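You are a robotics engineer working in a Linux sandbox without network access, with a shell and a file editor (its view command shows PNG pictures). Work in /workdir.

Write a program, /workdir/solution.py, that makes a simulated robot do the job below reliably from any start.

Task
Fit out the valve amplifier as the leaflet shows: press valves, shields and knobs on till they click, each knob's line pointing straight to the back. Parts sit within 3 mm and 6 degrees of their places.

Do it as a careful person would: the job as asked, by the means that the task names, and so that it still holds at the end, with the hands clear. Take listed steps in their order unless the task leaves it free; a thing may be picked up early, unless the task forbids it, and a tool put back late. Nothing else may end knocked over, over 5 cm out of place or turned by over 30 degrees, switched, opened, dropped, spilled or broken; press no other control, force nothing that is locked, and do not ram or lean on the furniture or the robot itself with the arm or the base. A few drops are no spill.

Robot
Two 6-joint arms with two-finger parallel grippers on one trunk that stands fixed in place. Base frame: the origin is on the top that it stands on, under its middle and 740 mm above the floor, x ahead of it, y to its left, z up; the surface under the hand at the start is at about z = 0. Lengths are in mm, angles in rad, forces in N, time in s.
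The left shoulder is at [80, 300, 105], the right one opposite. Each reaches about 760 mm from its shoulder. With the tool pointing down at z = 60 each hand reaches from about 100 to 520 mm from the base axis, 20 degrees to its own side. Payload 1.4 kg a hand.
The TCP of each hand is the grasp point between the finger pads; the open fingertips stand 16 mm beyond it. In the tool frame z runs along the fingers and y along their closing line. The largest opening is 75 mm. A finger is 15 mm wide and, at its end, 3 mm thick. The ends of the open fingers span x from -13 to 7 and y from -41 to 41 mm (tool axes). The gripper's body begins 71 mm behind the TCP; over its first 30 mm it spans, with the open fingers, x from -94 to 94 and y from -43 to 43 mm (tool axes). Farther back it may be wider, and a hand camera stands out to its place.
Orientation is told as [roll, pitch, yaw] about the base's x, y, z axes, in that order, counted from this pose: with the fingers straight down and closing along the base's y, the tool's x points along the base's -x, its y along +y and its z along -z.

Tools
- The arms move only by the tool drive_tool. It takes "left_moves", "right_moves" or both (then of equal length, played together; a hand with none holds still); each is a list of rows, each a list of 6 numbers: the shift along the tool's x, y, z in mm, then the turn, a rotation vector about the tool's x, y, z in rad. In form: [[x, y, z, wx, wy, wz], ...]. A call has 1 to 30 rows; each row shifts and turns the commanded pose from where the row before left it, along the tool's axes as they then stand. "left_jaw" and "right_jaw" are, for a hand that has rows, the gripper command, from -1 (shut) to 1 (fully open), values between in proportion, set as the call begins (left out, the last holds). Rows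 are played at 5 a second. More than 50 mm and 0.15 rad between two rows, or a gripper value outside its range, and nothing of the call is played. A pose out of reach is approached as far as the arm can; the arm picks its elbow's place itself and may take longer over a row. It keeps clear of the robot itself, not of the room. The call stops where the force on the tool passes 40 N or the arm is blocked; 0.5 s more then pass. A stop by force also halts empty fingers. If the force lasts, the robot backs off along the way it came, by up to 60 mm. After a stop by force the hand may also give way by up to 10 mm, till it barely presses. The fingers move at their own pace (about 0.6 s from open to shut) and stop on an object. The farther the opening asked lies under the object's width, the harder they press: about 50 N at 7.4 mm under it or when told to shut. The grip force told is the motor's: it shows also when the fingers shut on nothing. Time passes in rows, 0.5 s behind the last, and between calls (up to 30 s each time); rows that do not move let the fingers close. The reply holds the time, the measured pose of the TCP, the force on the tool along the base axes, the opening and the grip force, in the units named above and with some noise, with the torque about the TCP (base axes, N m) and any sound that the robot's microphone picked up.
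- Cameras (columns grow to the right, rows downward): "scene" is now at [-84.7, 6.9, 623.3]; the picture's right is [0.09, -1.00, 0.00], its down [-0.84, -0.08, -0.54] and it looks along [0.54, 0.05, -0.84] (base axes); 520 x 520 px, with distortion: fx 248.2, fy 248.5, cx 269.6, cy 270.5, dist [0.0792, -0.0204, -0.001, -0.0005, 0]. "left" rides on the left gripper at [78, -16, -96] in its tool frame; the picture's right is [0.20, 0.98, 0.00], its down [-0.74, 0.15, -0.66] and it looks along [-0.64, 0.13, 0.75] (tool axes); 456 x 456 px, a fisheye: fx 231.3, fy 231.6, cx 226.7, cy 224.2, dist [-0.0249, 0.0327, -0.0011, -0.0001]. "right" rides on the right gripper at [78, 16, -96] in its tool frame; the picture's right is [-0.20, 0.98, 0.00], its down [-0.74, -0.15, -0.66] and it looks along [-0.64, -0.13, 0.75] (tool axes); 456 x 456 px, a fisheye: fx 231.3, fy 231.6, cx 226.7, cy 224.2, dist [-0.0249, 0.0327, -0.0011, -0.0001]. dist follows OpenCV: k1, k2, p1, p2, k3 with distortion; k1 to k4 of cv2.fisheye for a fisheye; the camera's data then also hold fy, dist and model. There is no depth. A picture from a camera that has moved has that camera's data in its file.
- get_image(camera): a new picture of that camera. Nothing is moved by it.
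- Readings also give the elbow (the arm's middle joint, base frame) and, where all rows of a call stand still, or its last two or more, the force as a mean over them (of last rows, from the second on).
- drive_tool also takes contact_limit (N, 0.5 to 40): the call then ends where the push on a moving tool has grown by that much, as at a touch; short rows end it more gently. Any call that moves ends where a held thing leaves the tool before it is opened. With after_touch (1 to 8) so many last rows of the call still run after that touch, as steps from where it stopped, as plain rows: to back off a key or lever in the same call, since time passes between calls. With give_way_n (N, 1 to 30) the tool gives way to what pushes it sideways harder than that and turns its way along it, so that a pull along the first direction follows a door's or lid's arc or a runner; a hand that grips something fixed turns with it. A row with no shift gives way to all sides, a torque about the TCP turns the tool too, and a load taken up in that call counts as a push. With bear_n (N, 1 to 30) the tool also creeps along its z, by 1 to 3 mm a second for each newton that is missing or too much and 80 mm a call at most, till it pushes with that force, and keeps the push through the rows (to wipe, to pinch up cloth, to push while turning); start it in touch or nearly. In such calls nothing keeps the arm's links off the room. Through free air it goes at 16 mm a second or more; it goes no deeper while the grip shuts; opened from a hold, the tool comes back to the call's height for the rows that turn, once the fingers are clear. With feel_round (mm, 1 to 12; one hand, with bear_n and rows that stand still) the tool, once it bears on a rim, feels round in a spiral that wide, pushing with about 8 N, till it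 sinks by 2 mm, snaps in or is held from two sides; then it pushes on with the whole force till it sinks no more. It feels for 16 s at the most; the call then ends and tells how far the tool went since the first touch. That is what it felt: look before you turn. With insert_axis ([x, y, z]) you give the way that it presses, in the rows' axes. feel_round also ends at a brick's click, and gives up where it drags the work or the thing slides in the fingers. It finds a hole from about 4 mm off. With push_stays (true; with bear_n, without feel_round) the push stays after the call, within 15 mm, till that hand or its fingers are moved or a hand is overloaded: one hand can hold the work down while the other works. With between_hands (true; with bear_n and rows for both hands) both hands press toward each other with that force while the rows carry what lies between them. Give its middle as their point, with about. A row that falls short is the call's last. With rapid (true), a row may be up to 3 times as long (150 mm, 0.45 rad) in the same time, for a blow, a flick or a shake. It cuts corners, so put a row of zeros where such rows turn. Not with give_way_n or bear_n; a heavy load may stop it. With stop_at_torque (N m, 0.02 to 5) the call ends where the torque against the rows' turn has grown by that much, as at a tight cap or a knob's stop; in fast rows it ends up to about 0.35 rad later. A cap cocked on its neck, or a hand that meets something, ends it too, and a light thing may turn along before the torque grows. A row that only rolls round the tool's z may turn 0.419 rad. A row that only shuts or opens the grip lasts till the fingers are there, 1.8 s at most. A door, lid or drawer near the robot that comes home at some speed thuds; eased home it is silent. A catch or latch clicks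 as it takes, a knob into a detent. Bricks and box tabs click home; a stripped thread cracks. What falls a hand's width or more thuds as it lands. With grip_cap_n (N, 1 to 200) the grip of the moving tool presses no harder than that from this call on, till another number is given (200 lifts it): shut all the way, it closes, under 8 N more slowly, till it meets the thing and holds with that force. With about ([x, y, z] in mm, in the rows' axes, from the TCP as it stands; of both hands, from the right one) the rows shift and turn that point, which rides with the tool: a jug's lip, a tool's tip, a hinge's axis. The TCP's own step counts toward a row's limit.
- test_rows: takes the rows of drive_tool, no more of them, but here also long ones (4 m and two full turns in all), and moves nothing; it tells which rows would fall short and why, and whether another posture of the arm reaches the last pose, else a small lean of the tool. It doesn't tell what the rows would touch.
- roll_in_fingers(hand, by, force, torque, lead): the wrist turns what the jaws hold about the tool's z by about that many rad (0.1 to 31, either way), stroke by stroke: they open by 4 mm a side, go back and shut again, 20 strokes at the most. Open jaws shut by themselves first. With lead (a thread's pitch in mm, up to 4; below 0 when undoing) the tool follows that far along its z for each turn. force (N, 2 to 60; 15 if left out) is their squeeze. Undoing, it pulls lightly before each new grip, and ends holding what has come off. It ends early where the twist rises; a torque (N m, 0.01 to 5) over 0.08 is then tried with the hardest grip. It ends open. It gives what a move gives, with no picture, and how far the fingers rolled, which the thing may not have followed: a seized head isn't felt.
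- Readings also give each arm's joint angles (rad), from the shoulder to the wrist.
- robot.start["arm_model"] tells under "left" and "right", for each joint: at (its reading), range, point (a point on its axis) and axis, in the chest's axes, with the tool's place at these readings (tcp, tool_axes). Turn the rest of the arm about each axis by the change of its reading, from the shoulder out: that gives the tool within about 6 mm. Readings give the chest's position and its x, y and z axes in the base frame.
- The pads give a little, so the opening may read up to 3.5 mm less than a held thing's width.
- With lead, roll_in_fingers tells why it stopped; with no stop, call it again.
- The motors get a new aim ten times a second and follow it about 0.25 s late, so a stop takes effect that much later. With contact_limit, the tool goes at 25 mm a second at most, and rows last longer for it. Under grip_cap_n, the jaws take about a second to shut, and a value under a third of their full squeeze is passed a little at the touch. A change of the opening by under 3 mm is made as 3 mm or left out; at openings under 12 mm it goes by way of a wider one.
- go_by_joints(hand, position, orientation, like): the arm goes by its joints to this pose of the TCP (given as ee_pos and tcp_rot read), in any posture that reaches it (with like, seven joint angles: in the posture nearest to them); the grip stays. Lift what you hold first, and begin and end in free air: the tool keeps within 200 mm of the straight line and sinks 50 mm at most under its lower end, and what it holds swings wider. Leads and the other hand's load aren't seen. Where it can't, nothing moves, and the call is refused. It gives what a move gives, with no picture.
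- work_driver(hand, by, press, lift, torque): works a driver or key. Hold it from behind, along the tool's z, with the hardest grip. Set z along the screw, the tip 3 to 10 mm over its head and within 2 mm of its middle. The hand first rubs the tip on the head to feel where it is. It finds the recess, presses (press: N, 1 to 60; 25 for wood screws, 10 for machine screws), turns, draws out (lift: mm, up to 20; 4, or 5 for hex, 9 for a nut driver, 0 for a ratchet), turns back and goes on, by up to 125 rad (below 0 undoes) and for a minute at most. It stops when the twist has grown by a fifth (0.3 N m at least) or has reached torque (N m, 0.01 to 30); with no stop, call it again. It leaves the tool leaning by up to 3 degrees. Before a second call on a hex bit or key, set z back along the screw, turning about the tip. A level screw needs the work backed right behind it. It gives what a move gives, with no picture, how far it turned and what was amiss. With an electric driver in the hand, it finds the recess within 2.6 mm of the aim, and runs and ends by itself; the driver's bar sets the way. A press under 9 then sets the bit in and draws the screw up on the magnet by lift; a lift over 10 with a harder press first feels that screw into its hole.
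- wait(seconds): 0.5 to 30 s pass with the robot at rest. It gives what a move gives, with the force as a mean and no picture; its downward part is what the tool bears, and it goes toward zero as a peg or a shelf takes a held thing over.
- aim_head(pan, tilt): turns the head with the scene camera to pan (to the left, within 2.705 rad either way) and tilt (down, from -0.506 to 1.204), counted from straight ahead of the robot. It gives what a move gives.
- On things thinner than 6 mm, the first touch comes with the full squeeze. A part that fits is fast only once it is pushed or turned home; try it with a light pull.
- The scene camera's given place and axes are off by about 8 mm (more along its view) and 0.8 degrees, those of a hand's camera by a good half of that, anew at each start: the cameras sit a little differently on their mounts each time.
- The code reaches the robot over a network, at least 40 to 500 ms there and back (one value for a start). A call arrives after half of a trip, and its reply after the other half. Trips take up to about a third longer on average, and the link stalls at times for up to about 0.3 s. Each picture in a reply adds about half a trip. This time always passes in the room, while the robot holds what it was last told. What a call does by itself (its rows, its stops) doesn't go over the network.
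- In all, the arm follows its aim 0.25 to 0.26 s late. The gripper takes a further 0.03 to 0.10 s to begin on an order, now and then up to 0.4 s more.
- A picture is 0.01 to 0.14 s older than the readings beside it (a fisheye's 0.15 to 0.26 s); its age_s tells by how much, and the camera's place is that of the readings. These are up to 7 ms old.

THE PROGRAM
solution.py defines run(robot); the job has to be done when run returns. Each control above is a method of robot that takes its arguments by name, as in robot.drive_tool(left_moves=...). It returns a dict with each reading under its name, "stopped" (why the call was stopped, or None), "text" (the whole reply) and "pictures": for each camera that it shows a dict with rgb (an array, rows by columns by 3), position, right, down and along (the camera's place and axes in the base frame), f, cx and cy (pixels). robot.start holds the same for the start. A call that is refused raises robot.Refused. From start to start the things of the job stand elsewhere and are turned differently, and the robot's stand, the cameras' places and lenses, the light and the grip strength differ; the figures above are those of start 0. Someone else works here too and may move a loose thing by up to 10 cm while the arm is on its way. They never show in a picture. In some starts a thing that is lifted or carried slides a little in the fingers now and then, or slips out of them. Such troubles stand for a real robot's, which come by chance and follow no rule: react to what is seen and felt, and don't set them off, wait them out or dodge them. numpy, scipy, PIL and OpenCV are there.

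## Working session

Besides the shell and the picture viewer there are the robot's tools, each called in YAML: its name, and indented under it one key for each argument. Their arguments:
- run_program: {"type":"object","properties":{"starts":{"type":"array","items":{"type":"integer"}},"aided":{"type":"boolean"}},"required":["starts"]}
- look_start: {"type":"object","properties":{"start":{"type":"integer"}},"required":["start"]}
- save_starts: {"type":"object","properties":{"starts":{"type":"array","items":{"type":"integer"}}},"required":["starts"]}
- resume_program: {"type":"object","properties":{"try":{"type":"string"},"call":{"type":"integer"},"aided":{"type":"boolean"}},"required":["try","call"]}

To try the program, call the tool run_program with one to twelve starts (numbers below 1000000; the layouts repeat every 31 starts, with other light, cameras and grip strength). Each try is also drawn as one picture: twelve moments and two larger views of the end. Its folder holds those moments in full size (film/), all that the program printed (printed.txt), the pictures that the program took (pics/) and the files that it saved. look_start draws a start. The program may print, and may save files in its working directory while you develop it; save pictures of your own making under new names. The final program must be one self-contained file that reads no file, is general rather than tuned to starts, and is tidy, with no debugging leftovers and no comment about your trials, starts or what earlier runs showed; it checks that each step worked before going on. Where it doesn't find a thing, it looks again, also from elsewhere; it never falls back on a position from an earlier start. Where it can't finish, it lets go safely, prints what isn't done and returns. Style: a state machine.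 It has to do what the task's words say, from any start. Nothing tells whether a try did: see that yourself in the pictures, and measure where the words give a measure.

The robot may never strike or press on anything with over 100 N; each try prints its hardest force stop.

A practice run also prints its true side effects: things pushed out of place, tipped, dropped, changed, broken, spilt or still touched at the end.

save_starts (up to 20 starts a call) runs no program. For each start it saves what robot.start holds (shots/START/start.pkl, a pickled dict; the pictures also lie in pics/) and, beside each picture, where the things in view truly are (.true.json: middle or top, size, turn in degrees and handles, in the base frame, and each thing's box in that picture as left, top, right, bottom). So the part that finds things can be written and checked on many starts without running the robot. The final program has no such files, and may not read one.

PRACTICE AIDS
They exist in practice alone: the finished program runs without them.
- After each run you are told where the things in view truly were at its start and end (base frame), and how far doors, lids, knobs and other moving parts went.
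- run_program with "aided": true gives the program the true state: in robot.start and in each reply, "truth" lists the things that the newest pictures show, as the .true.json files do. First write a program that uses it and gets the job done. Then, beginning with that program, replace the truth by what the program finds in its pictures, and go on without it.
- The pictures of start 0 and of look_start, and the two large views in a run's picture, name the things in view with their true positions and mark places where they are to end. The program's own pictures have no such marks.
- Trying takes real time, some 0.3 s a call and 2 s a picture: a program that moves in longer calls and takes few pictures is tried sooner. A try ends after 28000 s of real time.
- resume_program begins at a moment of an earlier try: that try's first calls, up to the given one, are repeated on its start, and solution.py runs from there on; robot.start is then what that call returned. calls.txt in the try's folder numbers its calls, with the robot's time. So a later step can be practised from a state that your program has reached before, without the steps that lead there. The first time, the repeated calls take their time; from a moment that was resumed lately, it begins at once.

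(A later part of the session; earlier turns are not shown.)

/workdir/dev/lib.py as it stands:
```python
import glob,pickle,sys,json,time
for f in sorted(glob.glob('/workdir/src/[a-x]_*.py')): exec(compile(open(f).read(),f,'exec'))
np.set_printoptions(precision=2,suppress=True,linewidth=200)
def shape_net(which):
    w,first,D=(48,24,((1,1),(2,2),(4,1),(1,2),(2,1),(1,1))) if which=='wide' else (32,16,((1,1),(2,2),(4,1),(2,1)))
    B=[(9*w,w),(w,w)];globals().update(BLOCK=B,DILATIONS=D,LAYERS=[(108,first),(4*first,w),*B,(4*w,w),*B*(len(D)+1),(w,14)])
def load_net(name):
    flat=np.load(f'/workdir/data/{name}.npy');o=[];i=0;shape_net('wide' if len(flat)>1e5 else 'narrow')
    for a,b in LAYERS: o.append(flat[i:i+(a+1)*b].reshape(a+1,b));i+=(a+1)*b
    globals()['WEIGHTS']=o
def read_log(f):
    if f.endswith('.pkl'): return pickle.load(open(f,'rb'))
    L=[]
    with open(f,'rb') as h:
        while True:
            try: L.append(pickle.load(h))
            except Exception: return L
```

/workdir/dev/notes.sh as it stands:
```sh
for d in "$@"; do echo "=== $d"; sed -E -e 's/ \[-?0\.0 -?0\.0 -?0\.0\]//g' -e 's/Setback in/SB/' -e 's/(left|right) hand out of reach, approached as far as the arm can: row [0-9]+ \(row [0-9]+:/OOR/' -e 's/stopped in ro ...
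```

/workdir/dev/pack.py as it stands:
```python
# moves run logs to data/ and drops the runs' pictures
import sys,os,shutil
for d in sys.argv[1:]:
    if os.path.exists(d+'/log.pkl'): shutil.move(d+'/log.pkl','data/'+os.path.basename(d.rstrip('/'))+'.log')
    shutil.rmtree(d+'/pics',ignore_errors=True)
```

run_program:
  starts: [125,126,127,129,132,133,134,141,147,148,150,153]
  aided: true

```text
start 125: the program ran to its end; ended at 2097 s after 1269 calls; force stops 0; side effects: none; picture: runs/026_start125/film.png
truly, at the start (base frame, mm): small preamp valve middle [176.0, 492.0, 10.0], turned -69.0 degrees; small preamp valve middle [194.0, 372.0, 16.0], turned 179.0 degrees; small preamp valve middle [257.0, 283.0, 39.0], turned -90.0 degrees; valve shield middle [308.0, -168.0, 23.0], turned 128.0 degrees; valve shield middle [327.0, -245.0, 40.0], turned -90.0 degrees; valve shield middle [424.0, -330.0, 14.0], turned 140.0 degrees; power valve middle [327.0, 345.0, 53.0], turned -90.0 degrees; power valve middle [327.0, 283.0, 53.0], turned -90.0 degrees; rectifier valve middle [327.0, 407.0, 55.0], turned -90.0 degrees; control knob middle [249.0, -208.0, 18.0], turned 77.0 degrees; control knob middle [168.0, -281.0, 9.0], turned 158.0 degrees; control knob middle [244.0, -272.0, 18.0], turned -94.0 degrees; control knob middle [255.0, -314.0, 18.0], turned -90.0 degrees; red patch plug middle [444.0, -365.0, 7.0], turned -90.0 degrees; valve board middle [285.0, 345.0, 11.0], turned -90.0 degrees; red patch plug middle [444.0, -405.0, 7.0], turned -90.0 degrees
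truly, at the end (base frame, mm): valve shield middle [285.0, 50.0, 87.0], turned -158.0 degrees; valve shield middle [285.0, 105.0, 87.0], turned -70.0 degrees; valve shield middle [285.0, -5.0, 87.0], turned -113.0 degrees; power valve middle [341.0, -5.0, 98.0], turned 150.0 degrees; power valve middle [341.0, 50.0, 98.0], turned 170.0 degrees; rectifier valve middle [341.0, 105.0, 100.0], turned 130.0 degrees; control knob middle [225.0, 15.0, 66.0], turned -90.0 degrees; control knob middle [225.0, -55.0, 66.0], turned -90.0 degrees; control knob middle [225.0, 155.0, 66.0], turned -90.0 degrees; control knob middle [225.0, 85.0, 66.0], turned -90.0 degrees; blue patch lead middle [329.0, -455.0, 3.0]; red patch lead middle [329.0, -385.0, 3.0]; valve board middle [285.0, 345.0, 11.0], turned -90.0 degrees; blue patch plug middle [444.0, -475.0, 7.0], turned -90.0 degrees; blue patch plug middle [444.0, -435.0, 7.0], turned -90.0 degrees; red patch plug middle [444.0, -405.0, 7.0], turned -90.0 degrees

start 126: the program ran to its end; ended at 3219 s after 1724 calls; force stops 0; side effects: va knob is still touched; picture: runs/026_start126/film.png
truly, at the start (base frame, mm): small preamp valve middle [173.0, 257.0, 19.0], turned 44.0 degrees; small preamp valve middle [211.0, 194.0, 39.0], turned -90.0 degrees; small preamp valve middle [211.0, 132.0, 39.0], turned -90.0 degrees; valve shield middle [294.0, -288.0, 14.0], turned 84.0 degrees; valve shield middle [317.0, -406.0, 23.0], turned 108.0 degrees; valve shield middle [286.0, -467.0, 23.0], turned -126.0 degrees; power valve middle [281.0, 193.0, 53.0], turned -90.0 degrees; power valve middle [281.0, 131.0, 53.0], turned -90.0 degrees; rectifier valve middle [281.0, 255.0, 55.0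], turned -90.0 degrees; control knob middle [206.0, -463.0, 18.0], turned 5.0 degrees; control knob middle [264.0, -362.0, 18.0], turned -152.0 degrees; control knob middle [206.0, -417.0, 18.0], turned -93.0 degrees; control knob middle [119.0, -450.0, 9.0], turned -162.0 degrees; valve board middle [239.0, 193.0, 11.0], turned -90.0 degrees; knob board middle [237.0, -395.0, 5.0], turned -93.0 degrees; amplifier leaflet middle [545.0, -100.0, 133.0], turned -90.0 degrees
truly, at the end (base frame, mm): valve shield middle [235.0, -155.0, 87.0], turned -112.0 degrees; valve shield middle [235.0, -45.0, 87.0], turned -111.0 degrees; valve shield middle [235.0, -100.0, 87.0], turned 151.0 degrees; power valve middle [291.0, -100.0, 98.0], turned -161.0 degrees; power valve middle [291.0, -155.0, 98.0], turned -60.0 degrees; rectifier valve middle [291.0, -45.0, 100.0], turned 120.0 degrees; control knob middle [175.0, -65.0, 66.0], turned -92.0 degrees; control knob middle [175.0, -135.0, 66.0], turned -89.0 degrees; control knob middle [175.0, 5.0, 66.0], turned -89.0 degrees; control knob middle [175.0, -205.0, 67.0], turned -89.0 degrees; valve amplifier chassis middle [235.0, -100.0, 56.0], turned -90.0 degrees; knob board middle [237.0, -395.0, 5.0], turned -93.0 degrees; valve board middle [240.0, 194.0, 11.0], turned -91.0 degrees; amplifier leaflet middle [545.0, -100.0, 133.0], turned -90.0 degrees; red patch lead middle [279.0, -535.0, 3.0]; red patch plug middle [394.0, -515.0, 7.0], turned -90.0 degrees
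truly, parts that move: meter peak button slides from 0 (shut) to 3 (open) mm: -0 at the start, -0 to -0 on the way, -0 at the end

start 127: the program ran to its end; ended at 2896 s after 1782 calls; force stops 0; side effects: va knob is still touched; picture: runs/026_start127/film.png
truly, at the start (base frame, mm): small preamp valve middle [142.0, 427.0, 10.0], turned 1.0 degrees; small preamp valve middle [257.0, 345.0, 39.0], turned -90.0 degrees; small preamp valve middle [257.0, 283.0, 39.0], turned -90.0 degrees; valve shield middle [354.0, -155.0, 23.0], turned -126.0 degrees; valve shield middle [358.0, -239.0, 23.0], turned 111.0 degrees; valve shield middle [369.0, -328.0, 22.0], turned -50.0 degrees; power valve middle [327.0, 345.0, 53.0], turned -90.0 degrees; power valve middle [327.0, 283.0, 53.0], turned -90.0 degrees; rectifier valve middle [327.0, 407.0, 55.0], turned -90.0 degrees; control knob middle [240.0, -218.0, 18.0], turned 153.0 degrees; control knob middle [308.0, -253.0, 18.0], turned 154.0 degrees; control knob middle [255.0, -268.0, 18.0], turned -90.0 degrees; control knob middle [255.0, -314.0, 18.0], turned -90.0 degrees; red patch plug middle [444.0, -365.0, 7.0], turned -90.0 degrees; valve board middle [285.0, 345.0, 11.0], turned -90.0 degrees; red patch plug middle [444.0, -405.0, 7.0], turned -90.0 degrees
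truly, at the end (base frame, mm): valve shield middle [285.0, 105.0, 87.0], turned -154.0 degrees; valve shield middle [285.0, -5.0, 87.0], turned -156.0 degrees; valve shield middle [285.0, 50.0, 87.0], turned -156.0 degrees; power valve middle [341.0, -5.0, 98.0], turned 180.0 degrees; power valve middle [341.0, 50.0, 98.0], turned 169.0 degrees; rectifier valve middle [341.0, 105.0, 100.0], turned 120.0 degrees; control knob middle [225.0, 155.0, 67.0], turned -90.0 degrees; valve amplifier chassis middle [285.0, 50.0, 56.0], turned -90.0 degrees; valve board middle [285.0, 345.0, 11.0], turned -90.0 degrees; amplifier leaflet middle [595.0, 50.0, 133.0], turned -90.0 degrees; knob board middle [285.0, -245.0, 5.0], turned -90.0 degrees

start 129: the program ran to its end; ended at 2468 s after 1585 calls; force stops 0; side effects: none; picture: runs/026_start129/film.png
truly, at the start (base frame, mm): small preamp valve middle [257.0, 307.0, 39.0], turned -90.0 degrees; small preamp valve middle [257.0, 245.0, 39.0], turned -90.0 degrees; small preamp valve middle [147.0, 256.0, 10.0], turned 0.0 degrees; valve shield middle [373.0, -300.0, 22.0], turned -3.0 degrees; valve shield middle [320.0, -329.0, 23.0], turned -40.0 degrees; valve shield middle [359.0, -407.0, 23.0], turned -37.0 degrees; power valve middle [327.0, 245.0, 53.0], turned -90.0 degrees; power valve middle [327.0, 183.0, 53.0], turned -90.0 degrees; rectifier valve middle [327.0, 307.0, 55.0], turned -90.0 degrees; control knob middle [278.0, -278.0, 18.0], turned -77.0 degrees; control knob middle [255.0, -368.0, 18.0], turned -90.0 degrees; control knob middle [255.0, -414.0, 18.0], turned -90.0 degrees; valve board middle [285.0, 245.0, 11.0], turned -90.0 degrees; knob board middle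 [285.0, -345.0, 5.0], turned -90.0 degrees; red patch plug middle [444.0, -465.0, 7.0], turned -90.0 degrees; red patch lead middle [329.0, -485.0, 3.0]
truly, at the end (base frame, mm): valve shield middle [285.0, -50.0, 87.0], turned -97.0 degrees; valve shield middle [285.0, -105.0, 87.0], turned -149.0 degrees; valve shield middle [285.0, 5.0, 87.0], turned -146.0 degrees; power valve middle [341.0, -50.0, 98.0], turned -171.0 degrees; power valve middle [341.0, -105.0, 98.0], turned -160.0 degrees; rectifier valve middle [341.0, 5.0, 100.0], turned 122.0 degrees; control knob middle [225.0, -15.0, 66.0], turned -91.0 degrees; control knob middle [225.0, -85.0, 66.0], turned -90.0 degrees; control knob middle [225.0, -155.0, 66.0], turned -89.0 degrees; control knob middle [225.0, 55.0, 66.0], turned -89.0 degrees; red patch lead middle [329.0, -485.0, 3.0]; blue patch lead middle [329.0, -555.0, 3.0]; knob board middle [286.0, -345.0, 5.0], turned -90.0 degrees; red patch plug middle [444.0, -505.0, 7.0], turned -90.0 degrees; red patch plug middle [444.0, -465.0, 7.0], turned -90.0 degrees; blue patch plug middle [444.0, -535.0, 7.0], turned -90.0 degrees

start 132: the program ran to its end; ended at 2058 s after 1204 calls; force stops 0; side effects: none; picture: runs/026_start132/film.png
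truly, at the start (base frame, mm): small preamp valve middle [157.0, 316.0, 10.0], turned 32.0 degrees; small preamp valve middle [257.0, 245.0, 39.0], turned -90.0 degrees; small preamp valve middle [190.0, 292.0, 15.0], turned 131.0 degrees; valve shield middle [317.0, -262.0, 23.0], turned 158.0 degrees; valve shield middle [277.0, -432.0, 23.0], turned 50.0 degrees; valve shield middle [377.0, -318.0, 21.0], turned -2.0 degrees; power valve middle [327.0, 245.0, 53.0], turned -90.0 degrees; power valve middle [327.0, 183.0, 53.0], turned -90.0 degrees; rectifier valve middle [327.0, 307.0, 55.0], turned -90.0 degrees; control knob middle [255.0, -276.0, 18.0], turned -90.0 degrees; control knob middle [308.0, -334.0, 18.0], turned 117.0 degrees; control knob middle [212.0, -382.0, 18.0], turned -109.0 degrees; valve board middle [285.0, 245.0, 11.0], turned -90.0 degrees; knob board middle [285.0, -345.0, 5.0], turned -90.0 degrees; red patch plug middle [444.0, -465.0, 7.0], turned -90.0 degrees; red patch lead middle [329.0, -485.0, 3.0]
truly, at the end (base frame, mm): valve shield middle [285.0, 5.0, 87.0], turned -147.0 degrees; valve shield middle [285.0, -50.0, 87.0], turned 92.0 degrees; valve shield middle [285.0, -105.0, 87.0], turned -166.0 degrees; power valve middle [341.0, -50.0, 98.0], turned 179.0 degrees; power valve middle [341.0, -105.0, 98.0], turned -170.0 degrees; rectifier valve middle [341.0, 5.0, 100.0], turned 151.0 degrees; control knob middle [225.0, 55.0, 66.0], turned -90.0 degrees; control knob middle [225.0, -15.0, 66.0], turned -91.0 degrees; control knob middle [225.0, -85.0, 66.0], turned -91.0 degrees; control knob middle [225.0, -155.0, 66.0], turned -89.0 degrees; red patch lead middle [329.0, -485.0, 3.0]; blue patch lead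 middle [329.0, -555.0, 3.0]; knob board middle [285.0, -345.0, 5.0], turned -90.0 degrees; red patch plug middle [444.0, -505.0, 7.0], turned -90.0 degrees; blue patch plug middle [444.0, -535.0, 7.0], turned -90.0 degrees; red patch plug middle [444.0, -465.0, 7.0], turned -90.0 degrees

start 133: the program ran to its end; ended at 2786 s after 1330 calls; force stops 0; side effects: none; picture: runs/026_start133/film.png
truly, at the start (base frame, mm): small preamp valve middle [143.0, 251.0, 16.0], turned -140.0 degrees; small preamp valve middle [207.0, 195.0, 39.0], turned -90.0 degrees; small preamp valve middle [207.0, 133.0, 39.0], turned -90.0 degrees; valve shield middle [260.0, -319.0, 23.0], turned -30.0 degrees; valve shield middle [323.0, -402.0, 21.0], turned 1.0 degrees; valve shield middle [287.0, -471.0, 23.0], turned 32.0 degrees; power valve middle [277.0, 195.0, 53.0], turned -90.0 degrees; power valve middle [277.0, 133.0, 53.0], turned -90.0 degrees; rectifier valve middle [277.0, 257.0, 55.0], turned -90.0 degrees; control knob middle [199.0, -329.0, 18.0], turned -88.0 degrees; control knob middle [221.0, -460.0, 18.0], turned -62.0 degrees; control knob middle [90.0, -468.0, 9.0], turned -135.0 degrees; valve board middle [235.0, 195.0, 11.0], turned -90.0 degrees; knob board middle [232.0, -396.0, 5.0], turned -88.0 degrees; amplifier leaflet middle [545.0, -100.0, 133.0], turned -90.0 degrees; red patch plug middle [394.0, -515.0, 7.0], turned -90.0 degrees
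truly, at the end (base frame, mm): valve shield middle [235.0, -155.0, 87.0], turned -175.0 degrees; valve shield middle [235.0, -100.0, 87.0], turned -95.0 degrees; valve shield middle [235.0, -45.0, 87.0], turned -155.0 degrees; power valve middle [291.0, -100.0, 98.0], turned -160.0 degrees; power valve middle [291.0, -155.0, 98.0], turned -170.0 degrees; rectifier valve middle [291.0, -45.0, 100.0], turned 102.0 degrees; control knob middle [175.0, -65.0, 66.0], turned -90.0 degrees; control knob middle [175.0, 5.0, 66.0], turned -89.0 degrees; control knob middle [175.0, -205.0, 66.0], turned -90.0 degrees; control knob middle [175.0, -135.0, 66.0], turned -89.0 degrees; red patch lead middle [279.0, -535.0, 3.0]; knob board middle [233.0, -397.0, 5.0], turned -88.0 degrees; blue patch lead middle [279.0, -605.0, 3.0]; red patch plug middle [394.0, -515.0, 7.0], turned -90.0 degrees; red patch plug middle [394.0, -555.0, 7.0], turned -90.0 degrees; blue patch plug middle [394.0, -585.0, 7.0], turned -90.0 degrees

start 134: the program ran to its end; ended at 2789 s after 1437 calls; force stops 1, the hardest at 40 N; side effects: none; picture: runs/026_start134/film.png
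truly, at the start (base frame, mm): small preamp valve middle [257.0, 307.0, 39.0], turned -90.0 degrees; small preamp valve middle [257.0, 245.0, 39.0], turned -90.0 degrees; small preamp valve middle [131.0, 302.0, 10.0], turned -169.0 degrees; valve shield middle [335.0, -278.0, 23.0], turned -84.0 degrees; valve shield middle [327.0, -345.0, 40.0], turned -90.0 degrees; valve shield middle [374.0, -398.0, 21.0], turned -58.0 degrees; power valve middle [327.0, 245.0, 53.0], turned -90.0 degrees; power valve middle [199.0, 257.0, 22.0], turned -173.0 degrees; rectifier valve middle [327.0, 307.0, 55.0], turned -90.0 degrees; control knob middle [255.0, -276.0, 18.0], turned -90.0 degrees; control knob middle [280.0, -322.0, 18.0], turned -61.0 degrees; control knob middle [255.0, -368.0, 18.0], turned -90.0 degrees; valve board middle [285.0, 245.0, 11.0], turned -90.0 degrees; knob board middle [285.0, -345.0, 5.0], turned -90.0 degrees; red patch plug middle [444.0, -465.0, 7.0], turned -90.0 degrees; red patch lead middle [329.0, -485.0, 3.0]
truly, at the end (base frame, mm): valve shield middle [285.0, -105.0, 87.0], turned -80.0 degrees; valve shield middle [285.0, 5.0, 87.0], turned -101.0 degrees; valve shield middle [285.0, -50.0, 87.0], turned -165.0 degrees; power valve middle [341.0, -105.0, 98.0], turned -160.0 degrees; power valve middle [341.0, -50.0, 98.0], turned 79.0 degrees; rectifier valve middle [341.0, 5.0, 100.0], turned 131.0 degrees; control knob middle [225.0, -15.0, 66.0], turned -91.0 degrees; control knob middle [225.0, 55.0, 66.0], turned -90.0 degrees; control knob middle [225.0, -85.0, 66.0], turned -90.0 degrees; control knob middle [225.0, -155.0, 66.0], turned -89.0 degrees; red patch lead middle [329.0, -485.0, 3.0]; blue patch lead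 middle [329.0, -555.0, 3.0]; knob board middle [285.0, -345.0, 5.0], turned -90.0 degrees; red patch plug middle [444.0, -505.0, 7.0], turned -90.0 degrees; blue patch plug middle [444.0, -535.0, 7.0], turned -90.0 degrees; red patch plug middle [444.0, -465.0, 7.0], turned -90.0 degrees

start 141: the program ran to its end; ended at 1183 s after 596 calls; force stops 0; side effects: none; picture: runs/026_start141/film.png
truly, at the start (base frame, mm): small preamp valve middle [163.0, 331.0, 10.0], turned 14.0 degrees; small preamp valve middle [156.0, 221.0, 10.0], turned 48.0 degrees; small preamp valve middle [251.0, 186.0, 39.0], turned -92.0 degrees; valve shield middle [312.0, -263.0, 23.0], turned 13.0 degrees; valve shield middle [327.0, -345.0, 40.0], turned -90.0 degrees; valve shield middle [246.0, -268.0, 23.0], turned -44.0 degrees; power valve middle [323.0, 245.0, 53.0], turned -92.0 degrees; power valve middle [321.0, 183.0, 53.0], turned -92.0 degrees; rectifier valve middle [325.0, 307.0, 55.0], turned -92.0 degrees; control knob middle [262.0, -322.0, 18.0], turned 166.0 degrees; control knob middle [255.0, -368.0, 18.0], turned -90.0 degrees; control knob middle [255.0, -414.0, 18.0], turned -90.0 degrees; valve board middle [281.0, 247.0, 11.0], turned -92.0 degrees; knob board middle [285.0, -345.0, 5.0], turned -90.0 degrees; red patch plug middle [444.0, -465.0, 7.0], turned -90.0 degrees; red patch lead middle [329.0, -485.0, 3.0]
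truly, at the end (base frame, mm): small preamp valve middle [285.0, -50.0, 84.0], turned -37.0 degrees; small preamp valve middle [156.0, 221.0, 10.0], turned 48.0 degrees; small preamp valve middle [284.0, -105.0, 84.0], turned -92.0 degrees; valve shield middle [312.0, -263.0, 23.0], turned 13.0 degrees; valve shield middle [327.0, -345.0, 40.0], turned -90.0 degrees; valve shield middle [246.0, -268.0, 23.0], turned -44.0 degrees; power valve middle [341.0, -50.0, 98.0], turned 178.0 degrees; power valve middle [341.0, -105.0, 98.0], turned -172.0 degrees; rectifier valve middle [342.0, 4.0, 100.0], turned 177.0 degrees; control knob middle [262.0, -322.0, 18.0], turned 166.0 degrees; control knob middle [255.0, -368.0, 18.0], turned -90.0 degrees; control knob middle [255.0, -414.0, 18.0], turned -90.0 degrees; red patch lead middle [329.0, -485.0, 3.0]; blue patch lead middle [329.0, -555.0, 3.0]; knob board middle [285.0, -345.0, 5.0], turned -90.0 degrees; red patch plug middle [444.0, -505.0, 7.0], turned -90.0 degrees

start 147: the program ran to its end; ended at 1806 s after 870 calls; force stops 0; side effects: none; picture: runs/026_start147/film.png
truly, at the start (base frame, mm): small preamp valve middle [257.0, 307.0, 39.0], turned -90.0 degrees; small preamp valve middle [148.0, 200.0, 10.0], turned -137.0 degrees; small preamp valve middle [257.0, 183.0, 39.0], turned -90.0 degrees; valve shield middle [327.0, -301.0, 23.0], turned -67.0 degrees; valve shield middle [203.0, -457.0, 14.0], turned -116.0 degrees; valve shield middle [293.0, -426.0, 23.0], turned 62.0 degrees; power valve middle [327.0, 245.0, 53.0], turned -90.0 degrees; power valve middle [327.0, 183.0, 53.0], turned -90.0 degrees; rectifier valve middle [327.0, 307.0, 55.0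], turned -90.0 degrees; control knob middle [255.0, -276.0, 18.0], turned -90.0 degrees; control knob middle [255.0, -322.0, 18.0], turned -90.0 degrees; control knob middle [266.0, -373.0, 18.0], turned 22.0 degrees; control knob middle [211.0, -381.0, 18.0], turned 99.0 degrees; valve board middle [285.0, 245.0, 11.0], turned -90.0 degrees; knob board middle [285.0, -345.0, 5.0], turned -90.0 degrees; red patch plug middle [444.0, -465.0, 7.0], turned -90.0 degrees
truly, at the end (base frame, mm): small preamp valve middle [286.0, -50.0, 84.0], turned -110.0 degrees; small preamp valve middle [147.0, 200.0, 10.0], turned -139.0 degrees; small preamp valve middle [285.0, -105.0, 84.0], turned -120.0 degrees; valve shield middle [327.0, -301.0, 23.0], turned -67.0 degrees; valve shield middle [203.0, -457.0, 14.0], turned -116.0 degrees; valve shield middle [293.0, -426.0, 23.0], turned 62.0 degrees; power valve middle [341.0, -105.0, 98.0], turned 140.0 degrees; power valve middle [342.0, -51.0, 98.0], turned -161.0 degrees; rectifier valve middle [341.0, 5.0, 100.0], turned 130.0 degrees; control knob middle [255.0, -276.0, 18.0], turned -90.0 degrees; control knob middle [255.0, -322.0, 18.0], turned -90.0 degrees; control knob middle [266.0, -373.0, 18.0], turned 22.0 degrees; control knob middle [211.0, -381.0, 18.0], turned 99.0 degrees; red patch lead middle [329.0, -485.0, 3.0]; blue patch lead middle [329.0, -555.0, 3.0]; knob board middle [285.0, -345.0, 5.0], turned -90.0 degrees

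start 148: the program ran to its end; ended at 3045 s after 1554 calls; force stops 0; side effects: va knob is still touched; picture: runs/026_start148/film.png
truly, at the start (base frame, mm): small preamp valve middle [257.0, 345.0, 39.0], turned -90.0 degrees; small preamp valve middle [257.0, 283.0, 39.0], turned -90.0 degrees; valve shield middle [352.0, -165.0, 23.0], turned 130.0 degrees; valve shield middle [349.0, -270.0, 23.0], turned 121.0 degrees; valve shield middle [334.0, -329.0, 23.0], turned 148.0 degrees; power valve middle [327.0, 345.0, 53.0], turned -90.0 degrees; power valve middle [327.0, 283.0, 53.0], turned -90.0 degrees; rectifier valve middle [327.0, 407.0, 55.0], turned -90.0 degrees; control knob middle [255.0, -176.0, 18.0], turned -90.0 degrees; control knob middle [265.0, -253.0, 18.0], turned -37.0 degrees; control knob middle [208.0, -266.0, 18.0], turned 16.0 degrees; control knob middle [267.0, -319.0, 18.0], turned 111.0 degrees; red patch plug middle [444.0, -365.0, 7.0], turned -90.0 degrees; red patch plug middle [444.0, -405.0, 7.0], turned -90.0 degrees; valve board middle [285.0, 345.0, 11.0], turned -90.0 degrees; red patch lead middle [329.0, -385.0, 3.0]
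truly, at the end (base frame, mm): valve shield middle [285.0, 50.0, 87.0], turned -80.0 degrees; valve shield middle [285.0, 105.0, 87.0], turned -117.0 degrees; valve shield middle [285.0, -5.0, 87.0], turned -95.0 degrees; power valve middle [341.0, 50.0, 98.0], turned 169.0 degrees; power valve middle [341.0, -5.0, 98.0], turned 100.0 degrees; rectifier valve middle [341.0, 105.0, 100.0], turned 111.0 degrees; control knob middle [224.0, 15.0, 85.0], turned -91.0 degrees; control knob middle [225.0, 155.0, 66.0], turned -90.0 degrees; control knob middle [225.0, 85.0, 66.0], turned -90.0 degrees; control knob middle [268.0, -319.0, 18.0], turned 111.0 degrees; valve amplifier chassis middle [285.0, 50.0, 56.0], turned -90.0 degrees; valve board middle [285.0, 345.0, 11.0], turned -90.0 degrees; knob board middle [286.0, -245.0, 5.0], turned -90.0 degrees; amplifier leaflet middle [595.0, 50.0, 133.0], turned -90.0 degrees; red patch lead middle [329.0, -385.0, 3.0]

start 150: the program ran to its end; ended at 1268 s after 704 calls; force stops 0; side effects: none; picture: runs/026_start150/film.png
truly, at the start (base frame, mm): small preamp valve middle [130.0, 284.0, 10.0], turned 153.0 degrees; small preamp valve middle [207.0, 195.0, 39.0], turned -90.0 degrees; small preamp valve middle [207.0, 133.0, 39.0], turned -90.0 degrees; valve shield middle [252.0, -306.0, 23.0], turned 5.0 degrees; valve shield middle [431.0, -337.0, 14.0], turned -3.0 degrees; valve shield middle [251.0, -476.0, 23.0], turned 18.0 degrees; power valve middle [277.0, 195.0, 53.0], turned -90.0 degrees; power valve middle [277.0, 133.0, 53.0], turned -90.0 degrees; rectifier valve middle [277.0, 257.0, 55.0], turned -90.0 degrees; control knob middle [205.0, -326.0, 18.0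], turned -90.0 degrees; control knob middle [166.0, -472.0, 18.0], turned -161.0 degrees; control knob middle [218.0, -381.0, 18.0], turned -20.0 degrees; control knob middle [118.0, -468.0, 9.0], turned -10.0 degrees; amplifier leaflet middle [542.0, -185.0, 133.0], turned -90.0 degrees; valve board middle [235.0, 195.0, 11.0], turned -90.0 degrees; knob board middle [235.0, -395.0, 5.0], turned -90.0 degrees
truly, at the end (base frame, mm): small preamp valve middle [130.0, 284.0, 10.0], turned 153.0 degrees; small preamp valve middle [237.0, -100.0, 84.0], turned -90.0 degrees; small preamp valve middle [234.0, -155.0, 84.0], turned -120.0 degrees; valve shield middle [252.0, -306.0, 23.0], turned 5.0 degrees; valve shield middle [431.0, -337.0, 14.0], turned -3.0 degrees; valve shield middle [251.0, -476.0, 23.0], turned 18.0 degrees; power valve middle [291.0, -100.0, 98.0], turned -171.0 degrees; power valve middle [291.0, -155.0, 98.0], turned -60.0 degrees; rectifier valve middle [291.0, -45.0, 100.0], turned 111.0 degrees; control knob middle [205.0, -326.0, 18.0], turned -90.0 degrees; control knob middle [166.0, -472.0, 18.0], turned -161.0 degrees; control knob middle [218.0, -381.0, 18.0], turned -20.0 degrees; control knob middle [118.0, -468.0, 9.0], turned -10.0 degrees; red patch lead middle [279.0, -535.0, 3.0]; knob board middle [235.0, -395.0, 5.0], turned -90.0 degrees; blue patch lead middle [279.0, -605.0, 3.0]

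start 153: the program ran to its end; ended at 2733 s after 1439 calls; force stops 2, the hardest at 40 N; side effects: none; picture: runs/026_start153/film.png
truly, at the start (base frame, mm): small preamp valve middle [257.0, 307.0, 39.0], turned -90.0 degrees; small preamp valve middle [257.0, 245.0, 39.0], turned -90.0 degrees; small preamp valve middle [155.0, 247.0, 10.0], turned -126.0 degrees; valve shield middle [340.0, -298.0, 23.0], turned 113.0 degrees; valve shield middle [379.0, -395.0, 20.0], turned -2.0 degrees; valve shield middle [327.0, -407.0, 40.0], turned -90.0 degrees; power valve middle [327.0, 245.0, 53.0], turned -90.0 degrees; power valve middle [327.0, 183.0, 53.0], turned -90.0 degrees; rectifier valve middle [327.0, 307.0, 55.0], turned -90.0 degrees; control knob middle [255.0, -276.0, 18.0], turned -90.0 degrees; control knob middle [278.0, -410.0, 18.0], turned 69.0 degrees; control knob middle [160.0, -373.0, 9.0], turned -33.0 degrees; control knob middle [188.0, -424.0, 9.0], turned -48.0 degrees; valve board middle [285.0, 245.0, 11.0], turned -90.0 degrees; blue patch lead middle [329.0, -555.0, 3.0]; red patch lead middle [329.0, -485.0, 3.0]
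truly, at the end (base frame, mm): valve shield middle [285.0, -50.0, 87.0], turned -178.0 degrees; valve shield middle [285.0, -105.0, 87.0], turned -159.0 degrees; valve shield middle [285.0, 5.0, 87.0], turned -100.0 degrees; power valve middle [341.0, -50.0, 98.0], turned -170.0 degrees; power valve middle [341.0, -105.0, 98.0], turned 180.0 degrees; rectifier valve middle [341.0, 5.0, 100.0], turned 121.0 degrees; control knob middle [225.0, 55.0, 66.0], turned -91.0 degrees; control knob middle [225.0, -155.0, 66.0], turned -90.0 degrees; control knob middle [225.0, -15.0, 66.0], turned -90.0 degrees; control knob middle [225.0, -85.0, 66.0], turned -92.0 degrees; red patch lead middle [329.0, -485.0, 3.0]; blue patch lead middle [329.0, -555.0, 3.0]; knob board middle [284.0, -345.0, 5.0], turned -90.0 degrees; red patch plug middle [444.0, -505.0, 7.0], turned -90.0 degrees; blue patch plug middle [444.0, -535.0, 7.0], turned -90.0 degrees; red patch plug middle [444.0, -465.0, 7.0], turned -90.0 degrees
```

```bash
cd /workdir; cat data/net3.log; for s in 141 147 150; do W=420 bash dev/notes.sh runs/026_start$s | grep -v '^  !!' | tail -n +5 | head -14; done; grep -h -E "ENOUGH|^calls" runs/026*/notes.txt
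```

```text
22091 14074.443863638662
Process ForkProcess-1:
Traceback (most recent call last):
  File "/workdir/dev/train.py", line 164, in work
    while b.recv(): b.send(grads(sh[0],sh[1],r,B))
                           ~~~~~^^^^^^^^^^^^^^^^^
  File "/workdir/dev/train.py", line 149, in grads
    return np.sum([step(Wt,FL,G,*s) for s in batch(S,rng,B)],0)
                                             ~~~~~^^^^^^^^^
  File "/workdir/dev/train.py", line 96, in batch
    e,v=opened(S[np.searchsorted(PS,rng.random())]);e=with_fake(e,v,rng) if rng.random()<FAKE else e;p=e['p']
                                                      ~~~~~~~~~^^^^^^^^^
  File "/workdir/dev/train.py", line 33, in with_fake
    near=rng.random()<.25 and not e['own'];uv=rng.normal([228,228],[8,25]) if near else rng.uniform([70,50],[390,260]);r=v.rays(uv);D=rng.uniform(115,150) if near else np.clip((v.eye[2]-15)/max(-r[2],.01),110,330);c=v.eye+D*r;px=(uv/4).astype(int).clip(0,113)
                                  ~^^^^^^^
KeyError: 'own'
#86 t590 power  [38, 294, 52] [-0.0 -1.3 -1.5] t0/0 l6@15 seat (shift 5 line_up) | al [-0.2 -0.3 1.2] t2/2 SNAP 23 => t0/0
#102 t686 preamp [-33, 235, 38] [0.8 -1.1 -1.0] t0/0 l7@23 seat | al [2.0 0.9 -0.3] t2/2 SNAP 17 => [1.0 0.0 0.0] t0/2
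#119 t791 preamp [-123, 382, 10] [-0.8 1.4 0.5] t90/89 l21@82 rest90 toRest PUT [-0.4 3.4 -0.5] t90/91
#128 t855 preamp [-131, 272, 10] [-1.7 0.7 0.5] t90/91SB make_plan: no grasp reaches the preamp valve
#131 t881 preamp [107, 352, 10] [0.6 2.5 0.5] t90/91 l14@52 seat | al [0.9 0.3 1.5] t1/0 SNAP 17 => t0/1
#144 t971 preamp [-130, 273, 10] [-0.5 2.0 0.5] t90/91SB make_plan: no grasp reaches the preamp valve
#147 t992 preamp [-131, 272, 10] [-1.5 1.2 0.5] t90/91SB make_plan: no grasp reaches the preamp valve
#150 t1009 preamp [-130, 272, 10] [-0.7 0.6 0.5] t90/91SB make_plan: no grasp reaches the preamp valve
#153 t1032 preamp [-130, 272, 10] [-1.4 0.7 0.5] t90/91SB make_plan: no grasp reaches the preamp valve
#156 t1053 preamp [-131, 273, 10] [-1.9 1.6 0.5] t90/91SB make_plan: no grasp reaches the preamp valve
#159 t1072 preamp [-131, 272, 10] [-1.8 1.1 0.5] t90/91SB make_plan: no grasp reaches the preamp valve
#162 t1091 preamp [-130, 273, 10] [-1.1 1.9 0.5] t90/91SB make_plan: no grasp reaches the preamp valve
#165 t1112 preamp [-131, 272, 10] [-2.1 0.8 0.5] t90/91SB make_plan: no grasp reaches the preamp valve
#168 t1137 preamp [-131, 273, 10] [-2.3 1.9 0.5] t90/91SB make_plan: no grasp reaches the preamp valve
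#105 t692 power  [42, 233, 52] [0.4 0.4 -1.5] t0/0 l7@15 seat (shift 5 line_up) | al [0.6 -1.6 1.0] t1/0 RETRY | al [0.1 -0.4 2.8] t2/0 SNAP 23 => [-1.0 1.0 0.0] t0/1
#135 t855 preamp [-28, 232, 38] [-0.0 -0.6 -1.0] t0/0 l8@30 seat | al [1.1 -1.2 0.7] t1/0 SNAP 21 => t0/1
#153 t945 preamp [-28, 357, 38] [-0.3 -0.3 -1.0] t0/0 l6@15 seat (shift 5 line_up) | al [0.9 0.6 1.0] t0/3 RETRY | al [-1.1 0.1 1.9] t1/2 SNAP 17 => [-1.0 0.0 0.0] t0/2
#178 t1059 preamp [-139, 253, 10] [-1.6 2.5 0.5] t90/91 r25@112 rest90
#182 t1127 preamp [-140, 253, 10] [-2.7 2.5 0.5] t90/91 r26@112 rest90
#186 t1200 preamp [-139, 252, 10] [-1.6 1.7 0.5] t90/91 r29@112 rest90
#190 t1258 preamp [-139, 252, 10] [-1.9 1.6 0.5] t90/91 r30@112 rest90
#194 t1318 preamp [-139, 252, 10] [-2.1 2.0 0.5] t90/91 r30@112 rest90
#198 t1377 preamp [-140, 252, 10] [-2.7 1.8 0.5] t90/91 r31@112 rest90
#202 t1452 preamp [-139, 251, 10] [-1.0 0.5 0.5] t90/91 r31@112 rest90
#206 t1510 preamp [-139, 251, 10] [-1.2 1.3 0.5] t90/91 r32@112 rest90
#210 t1578 preamp [-139, 251, 10] [-0.9 0.6 0.5] t90/91 r34@112 rest90
#214 t1639 preamp [-140, 252, 10] [-1.9 1.8 0.5] t90/91 r30@112 rest90
#218 t1700 preamp [-139, 251, 10] [-1.3 1.1 0.5] t90/91 r30@112 rest90
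#80 t582 power  [44, 296, 51] [1.6 0.7 -1.5] t0/0 l7@15 seat (shift 4 line_up) | al [0.4 -1.6 0.9] t0/1 SNAP 23 => t0/0
#96 t703 preamp [-28, 232, 38] [0.5 -1.2 -1.0] t0/0 l7@30 seat (shift 5 line_up) | al [4.0 -1.0 1.2] t1/3 RETRY | al [3.8 -1.0 1.7] t1/3 SNAP 17 => [1.0 -1.0 0.0] t0/2
#124 t851 preamp [-28, 294, 38] [-0.4 -0.9 -1.0] t0/0 l6@23 seat (shift 5 line_up) | al [2.7 0.1 -0.0] t1/2 RETRY | al [0.8 -0.1 1.1] t1/2 RETRY | al [-0.5 0.4 1.2] t2/4 RETRY | al [-0.6 0.1 1.8] t1/5 SNAP 17 => [-2.0 0.0 0.0] t0/4
#163 t1033 preamp [-105, 384, 10] [0.2 0.3 0.5] t90/91SB make_plan: no grasp reaches the preamp valve
#166 t1046 preamp [-104, 385, 10] [0.6 0.6 0.5] t90/91SB make_plan: no grasp reaches the preamp valve
#169 t1064 preamp [-104, 385, 10] [0.8 1.2 0.5] t90/91SB make_plan: no grasp reaches the preamp valve
#174 t1095 preamp [-105, 385, 10] [0.4 0.9 0.5] t90/91SB make_plan: no grasp reaches the preamp valve
#177 t1113 preamp [-105, 386, 10] [0.1 1.6 0.5] t90/91SB make_plan: no grasp reaches the preamp valve
#180 t1141 preamp [-104, 385, 11] [0.8 0.8 0.5] t90/91SB make_plan: no grasp reaches the preamp valve
#183 t1156 preamp [-105, 386, 10] [0.0 2.0 0.5] t90/91SB make_plan: no grasp reaches the preamp valve
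#186 t1179 preamp [-104, 386, 11] [0.5 1.9 0.5] t90/91SB make_plan: no grasp reaches the preamp valve
#189 t1198 preamp [-105, 386, 10] [0.3 1.9 0.5] t90/91SB make_plan: no grasp reaches the preamp valve
#192 t1219 preamp [-104, 385, 10] [1.0 1.3 0.5] t90/91SB make_plan: no grasp reaches the preamp valve
#195 t1238 preamp [-105, 386, 10] [0.5 1.8 0.5] t90/91SB make_plan: no grasp reaches the preamp valve
calls 1117 pictures 305 minutes 31 cpu 183
ENOUGH fitted 12
calls 1551 pictures 435 minutes 45 cpu 216
ENOUGH fitted 9
calls 1630 pictures 297 minutes 45 cpu 207
calls 1419 pictures 363 minutes 38 cpu 214
calls 1018 pictures 348 minutes 31 cpu 197
calls 1139 pictures 386 minutes 39 cpu 263
calls 1261 pictures 347 minutes 39 cpu 204
calls 473 pictures 174 minutes 17 cpu 110
calls 717 pictures 223 minutes 23 cpu 135
ENOUGH fitted 11
calls 1402 pictures 301 minutes 45 cpu 203
calls 582 pictures 198 minutes 19 cpu 113
calls 1269 pictures 330 minutes 39 cpu 196
```

```bash
cd /workdir && grep NONE /tmp/plan.txt | cut -c1-300; wc -l /tmp/plan.txt; python3 dev/pack.py runs/026*
```

```text
10: powL(l10@38) [pre [-154.  352.   10.] NONE] [pre [-154.  352.   10.] NONE] [pre [-154.  352.   10.] NONE] 5 legs 7 4s
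33: preL(r28@135 rest90) preL(r16@52) shiL(r16@-45 rest0) [shi [  59. -188.   14.] NONE] shiL(r33@90 rest90) shiL(r25@68 weak18) shiL(r26@-180 rest90 ENDS) shiL(r23@60 weak18) 13 legs 20 27s
57: [pre [-105.  384.   10.] NONE] [pre [-105.  384.   10.] NONE] [pre [-105.  384.   10.] NONE] 5 legs 7 8s
62 /tmp/plan.txt
```

```bash
cd /workdir && pkill -f dev/train.py; sed -i "s/and not e\['own'\]/and not e.get('own',1)/" dev/train.py && (nohup python3 dev/train.py net3 '*' 24000 0.004 data/net2.npy > data/net3.log 2>&1 &) ; W=260 bash dev/notes.sh runs/026_start147 | tail -n +12 | head -12; for s in 126 127 148; do W=520 bash dev/notes.sh runs/026_start$s | grep -v '^  !!' | tail -n +6 | sed -E 's/ f\([^)]*,([^,)]*)\)/ \1/g' | head -24; done; sleep 20; cat data/net3.log
```

```text
#186 t1200 preamp [-139, 252, 10] [-1.6 1.7 0.5] t90/91 r29@112 rest90
  !! pick t=1224.8 #187 right q [1.38, 0.73, -0.39, 0.84, 0.3, -0.89] f 17 | OOR the arm would meet the robot's body
#190 t1258 preamp [-139, 252, 10] [-1.9 1.6 0.5] t90/91 r30@112 rest90
  !! pick t=1282.2 #191 right q [1.38, 0.74, -0.39, 0.83, 0.3, -0.86] f 17 | OOR the arm would meet the robot's body
#194 t1318 preamp [-139, 252, 10] [-2.1 2.0 0.5] t90/91 r30@112 rest90
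  !! pick t=1341.9 #195 right q [1.42, 0.57, -0.11, 0.57, 0.2, -0.89] f 17 | OOR the arm would meet the robot's body
#198 t1377 preamp [-140, 252, 10] [-2.7 1.8 0.5] t90/91 r31@112 rest90
  !! pick t=1405.7 #199 right q [1.38, 0.74, -0.4, 0.86, 0.31, -0.88] f 17 | OOR the arm would meet the robot's body
#202 t1452 preamp [-139, 251, 10] [-1.0 0.5 0.5] t90/91 r31@112 rest90
  !! pick t=1475.3 #203 right q [1.44, 0.58, -0.19, 0.67, 0.18, -0.83] f 17 | OOR the arm would meet the robot's body
#206 t1510 preamp [-139, 251, 10] [-1.2 1.3 0.5] t90/91 r32@112 rest90
  !! pick t=1534.7 #207 right q [1.39, 0.78, -0.55, 0.99, 0.3, -0.84] f 17 | OOR the arm would meet the robot's body
#109 t859 preamp [-24, 232, 38] [0.3 0.1 -1.0] t0/0 l7@30 seat (shift 4 line_up) | al [1.8 -0.7 0.7] t0/0 SNAP 17 => t0/1
#127 t944 preamp [-24, 292, 38] [0.2 -1.9 -1.0] t0/0 l6@23 seat (shift 5 line_up) | al [2.4 0.6 -0.2] t1/3 RETRY | al [1.0 0.3 0.6] t1/2 RETRY => t0/1
#156 t1102 preamp [-62, 357, 20] [0.4 -0.4 0.5] t90/91 r31@-45 rest90 toRest PUT [1.9 8.4 1.2] t90/91
#165 t1180 preamp [164, -135, 10] [-0.4 0.1 0.5] t90/91 r15@60 seat (shift 6 line_up) | al [-0.3 0.1 1.7] t2/4 SNAP 17 => [-1.0 0.0 0.0] t0/3
#180 t1298 shield [81, -307, 23] [-1.0 -1.0 -0.0] t90/89 r16@-45 rest0 toRest PUT [-0.3 0.7 0.5] t0/0
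#191 t1379 shield [58, -187, 14] [-1.0 0.7 -0.0] t90/90 r86@-180 rest90 toRest PUT [3.2 3.5 -1.7] t90/90
#200 t1435 shield [52, -369, 23] [0.7 -1.9 -0.0] t90/90 r32@82 rest90 toRest PUT [-9.0 -1.7 -0.8] t90/90
#208 t1484 shield [133, -173, 31] [-0.3 0.5 0.0] t0/0 r8@15 seat | al [0.3 0.3 1.0] t1/2 7.0 6.6 7.2 7.0 6.5 7.1 6.3 6.9 7.0 6.3 6.9 7.0 6.6 7.1 6.2 7.0 RETRY | al [-0.0 -0.6 1.1] t1/2 6.9 6.6 7.0 1.8 SNAP 19 => t0/0
#231 t1874 shield [167, -24, 14] [0.0 -1.6 -0.0] t90/90 r23@52 seat (shift 5 line_up) | al [0.2 0.8 1.2] t2/3 2.4 SNAP 19 => t0/0
#254 t2022 shield [138, -354, 14] [1.1 -0.9 -0.0] t90/90 r29@90 rest90 toRest PUT [0.7 -0.6 0.2] t90/90
#265 t2088 shield [149, -253, 14] [0.3 -0.6 -0.0] t90/90 r22@60 seat | al [0.6 -0.7 1.9] t2/3 7.0 6.7 2.8 SNAP 19 => t0/0
#285 t2234 knob [-30, -316, 18] [-0.6 0.8 -0.0] t0/0 y0 r7@7 seat | al [-0.4 0.7 0.3] t2/1 y-1 SNAP 19 => t0/0 y-1
#301 t2336 knob [-29, -363, 18] [-0.2 0.3 0.0] t0/0 y-1 r7@7 seat | al [-0.5 -0.6 0.1] t2/2 y2 SNAP 19 => t0/0 y2
#319 t2466 knob [29, -263, 18] [-0.1 -0.6 0.0] t0/0 y-0 r7@7 seat | al [-0.6 -0.5 0.3] t2/2 y-1 SNAP 19 => t0/0 y-1
#337 t2586 knob [-115, -351, 9] [0.8 -0.6 0.0] t0/0 y0 r6@7 seat | al [0.2 0.8 0.3] t3/4 y-1 RETRY | al [0.2 -0.1 -0.2] t3/5 y-0 RETRY | al [0.0 0.7 -0.0] t4/3 y-0 RETRY | al [0.1 0.4 -0.4] t4/2 y1
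 RETRY | al [0.5 1.0 -0.7] t3/2 y0 RETRY | al [-0.0 1.6 -1.7] t3/2 y-1 RETRY | al [0.1 1.0 0.0] t4/3 y-1
ENOUGH fitted 12
calls 1551 pictures 435 minutes 45 cpu 216
#104 t668 preamp [-27, 233, 38] [0.5 0.1 -1.0] t0/0 l6@15 seat (shift 5 align) | al [0.4 0.8 0.8] t0/0 SNAP 17 => t0/0
#118 t750 preamp [-27, 294, 38] [0.7 -0.5 -1.0] t0/0 l6@15 seat | al [1.1 0.0 0.5] t1/2 SNAP 21 => t0/0
#139 t861 preamp [-143, 379, 10] [0.4 1.8 0.5] t90/91 l13@60 seat (shift 5 line_up) | al [0.3 -0.3 1.9] t1/2 SNAP 20 => t0/1
#160 t980 shield [72, -289, 23] [-0.9 -0.4 0.0] t90/89 r18@-45 rest0SB pick: the shield is not where it was
#167 t1029 shield [70, -206, 23] [1.3 -0.7 -0.0] t90/90 r26@68 seat | al [1.3 0.6 1.4] t0/3 7.1 6.1 6.9 6.8 7.2 7.1 6.8 7.4 6.9 2.6 SNAP 19 => t0/0
#188 t1242 shield [86, -379, 21] [2.0 -0.6 -1.2] t107/106 r32@112 rest90 (shift 4 lift) toRest PUT [-6.7 3.6 -1.4] t90/90
#197 t1289 shield [152, -323, 14] [-0.2 0.5 0.0] t90/90 r23@60 seat | al [0.7 -0.0 1.3] t1/2 6.5 6.3 6.7 6.7 6.5 6.7 6.7 6.8 7.0 7.3 7.6 7.6 7.5 7.6 7.9 8.1 RETRY | al [0.6 -0.9 1.8] t2/1 7.9 7.2 7.4 2.8 SNAP 18 => t0/0
#228 t1652 shield [71, -289, 23] [-1.6 -0.4 0.0] t90/89 r17@-45 rest0SB pick: the shield is not where it was
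#235 t1706 shield [72, -290, 23] [-0.8 -1.3 0.0] t90/89 r17@-45 rest0 toRest PUT [-0.4 -1.7 0.2] t0/0
#243 t1752 shield [18, -253, 40] [0.4 -1.0 -0.0] t0/0 r7@15 seat | al [-0.3 -0.3 -0.2] t2/1 5.6 5.4 5.5 5.4 5.4 5.4 5.8 5.2 5.1 5.9 5.1 5.5 5.7 5.4 5.5 5.4 RETRY | al [0.3 -0.3 0.6] t2/1 5.9 6.1 6.0 5.8 6.0 6.2 5.9 6.2 f(-0.4,-1.3,6.0
 LEFT
#263 t2360 shield [0, -53, 93] [0.1 -0.8 0.8] t3/3 l9@15 seat | al [-0.8 -0.0 2.5] t1/1 7.3 7.4 7.4 7.0 7.5 7.5 7.3 7.6 7.5 7.4 7.7 7.1 7.8 7.8 7.4 7.8 RETRY | al [0.2 -0.1 1.8] t0/1 2.8 7.1 7.2 7.2 7.3 7.6 6.8 7.6 7.5 f
#285 t2837 knob [23, -303, 18] [0.3 -0.1 0.0] t0/0 y-0 r9@23 seat | al [0.7 0.8 0.9] t2/1 y-0
ENOUGH fitted 9
calls 1630 pictures 297 minutes 45 cpu 207
#104 t815 preamp [-29, 232, 38] [-0.8 -0.8 -1.0] t0/0 l6@15 seat | al [0.6 0.6 1.5] t0/1 SNAP 17 => t0/1
#120 t928 preamp [-27, 296, 38] [0.5 0.9 -1.0] t0/0 l6@15 seat | al [-0.0 -1.2 0.7] t2/2 SNAP 21 => t0/0
#139 t1046 preamp [-150, 340, 10] [0.1 -0.6 0.5] t90/91 l22@-90 rest90 toRest PUT [-2.1 -0.4 -0.6] t90/91
#148 t1107 preamp [128, 263, 10] [0.5 2.3 0.5] t90/91 l15@60 seat | al [-0.7 -0.7 2.2] t3/1 (shift 6 press) SNAP 21 => [-1.0 0.0 0.0] t0/2
#173 t1264 shield [66, -216, 23] [-1.0 -1.5 -0.0] t90/89 r21@-52 rest0 toRest PUT [-2.5 1.5 0.4] t0/0
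#182 t1332 shield [67, -319, 23] [-0.5 -0.1 -0.0] t90/90 r22@-45 rest0 toRest PUT [-0.4 -0.5 -1.1] t0/0
#193 t1416 shield [54, -383, 23] [-0.7 -1.9 -0.0] t90/91 r15@52 seat | al [-0.2 0.9 1.6] t0/1 3.3 7.2 3.7 SNAP 20 => t0/0
#211 t1569 shield [41, -310, 40] [1.0 -0.2 0.0] t0/0 r9@30 seat | al [1.5 0.1 0.4] t1/1 5.9 5.9 6.0 5.4 5.5 5.4 6.1 5.9 5.6 5.8 5.7 6.0 6.0 5.2 6.1 5.5 RETRY | al [1.3 -0.1 0.3] t1/1 5.1 4.8 5.1 5.1 5.2 5.4 5.1 4.8 4.9 f(
 LEFT
#231 t2285 shield [-1, 56, 94] [0.1 -0.5 0.5] t1/1 l8@15 seat | al [-0.4 -0.4 2.4] t1/2 2.9 6.7 7.4 7.3 2.9 SNAP 19 => t0/0
#243 t2419 shield [28, -237, 40] [-0.1 -0.5 -0.0] t0/0 r8@23 seat | al [0.7 -0.7 0.1] t1/1 5.0 5.5 5.5 4.9 5.4 5.1 5.0 5.5 5.4 5.2 4.9 5.6 4.8 5.3 5.2 5.3 RETRY | al [0.4 -0.5 0.2] t2/2 6.3 2.0 SNAP 19 => t0/0
#261 t2759 knob [-78, -317, 18] [-1.8 -1.0 0.0] t0/0 y-0 r7@15 seat | al [-1.2 -0.5 0.7] t1/1 y0 SNAP 19 => t0/0 y0
#275 t2853 knob [-20, -303, 18] [-1.1 -0.5 0.0] t0/0 y1 r8@23 seat | al [0.7 1.1 -0.3] t1/1 y1 SNAP 19 => t0/0 y0
#293 t2990 knob [-30, -225, 18] [-1.2 0.5 -0.0] t0/0 y0 r7@7 seat
ENOUGH fitted 11
calls 1402 pictures 301 minutes 45 cpu 203
22091 14074.443863638662
100 11s ce 0.279 err 1.31 pooled [1.   1.5  1.13 1.65]
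```

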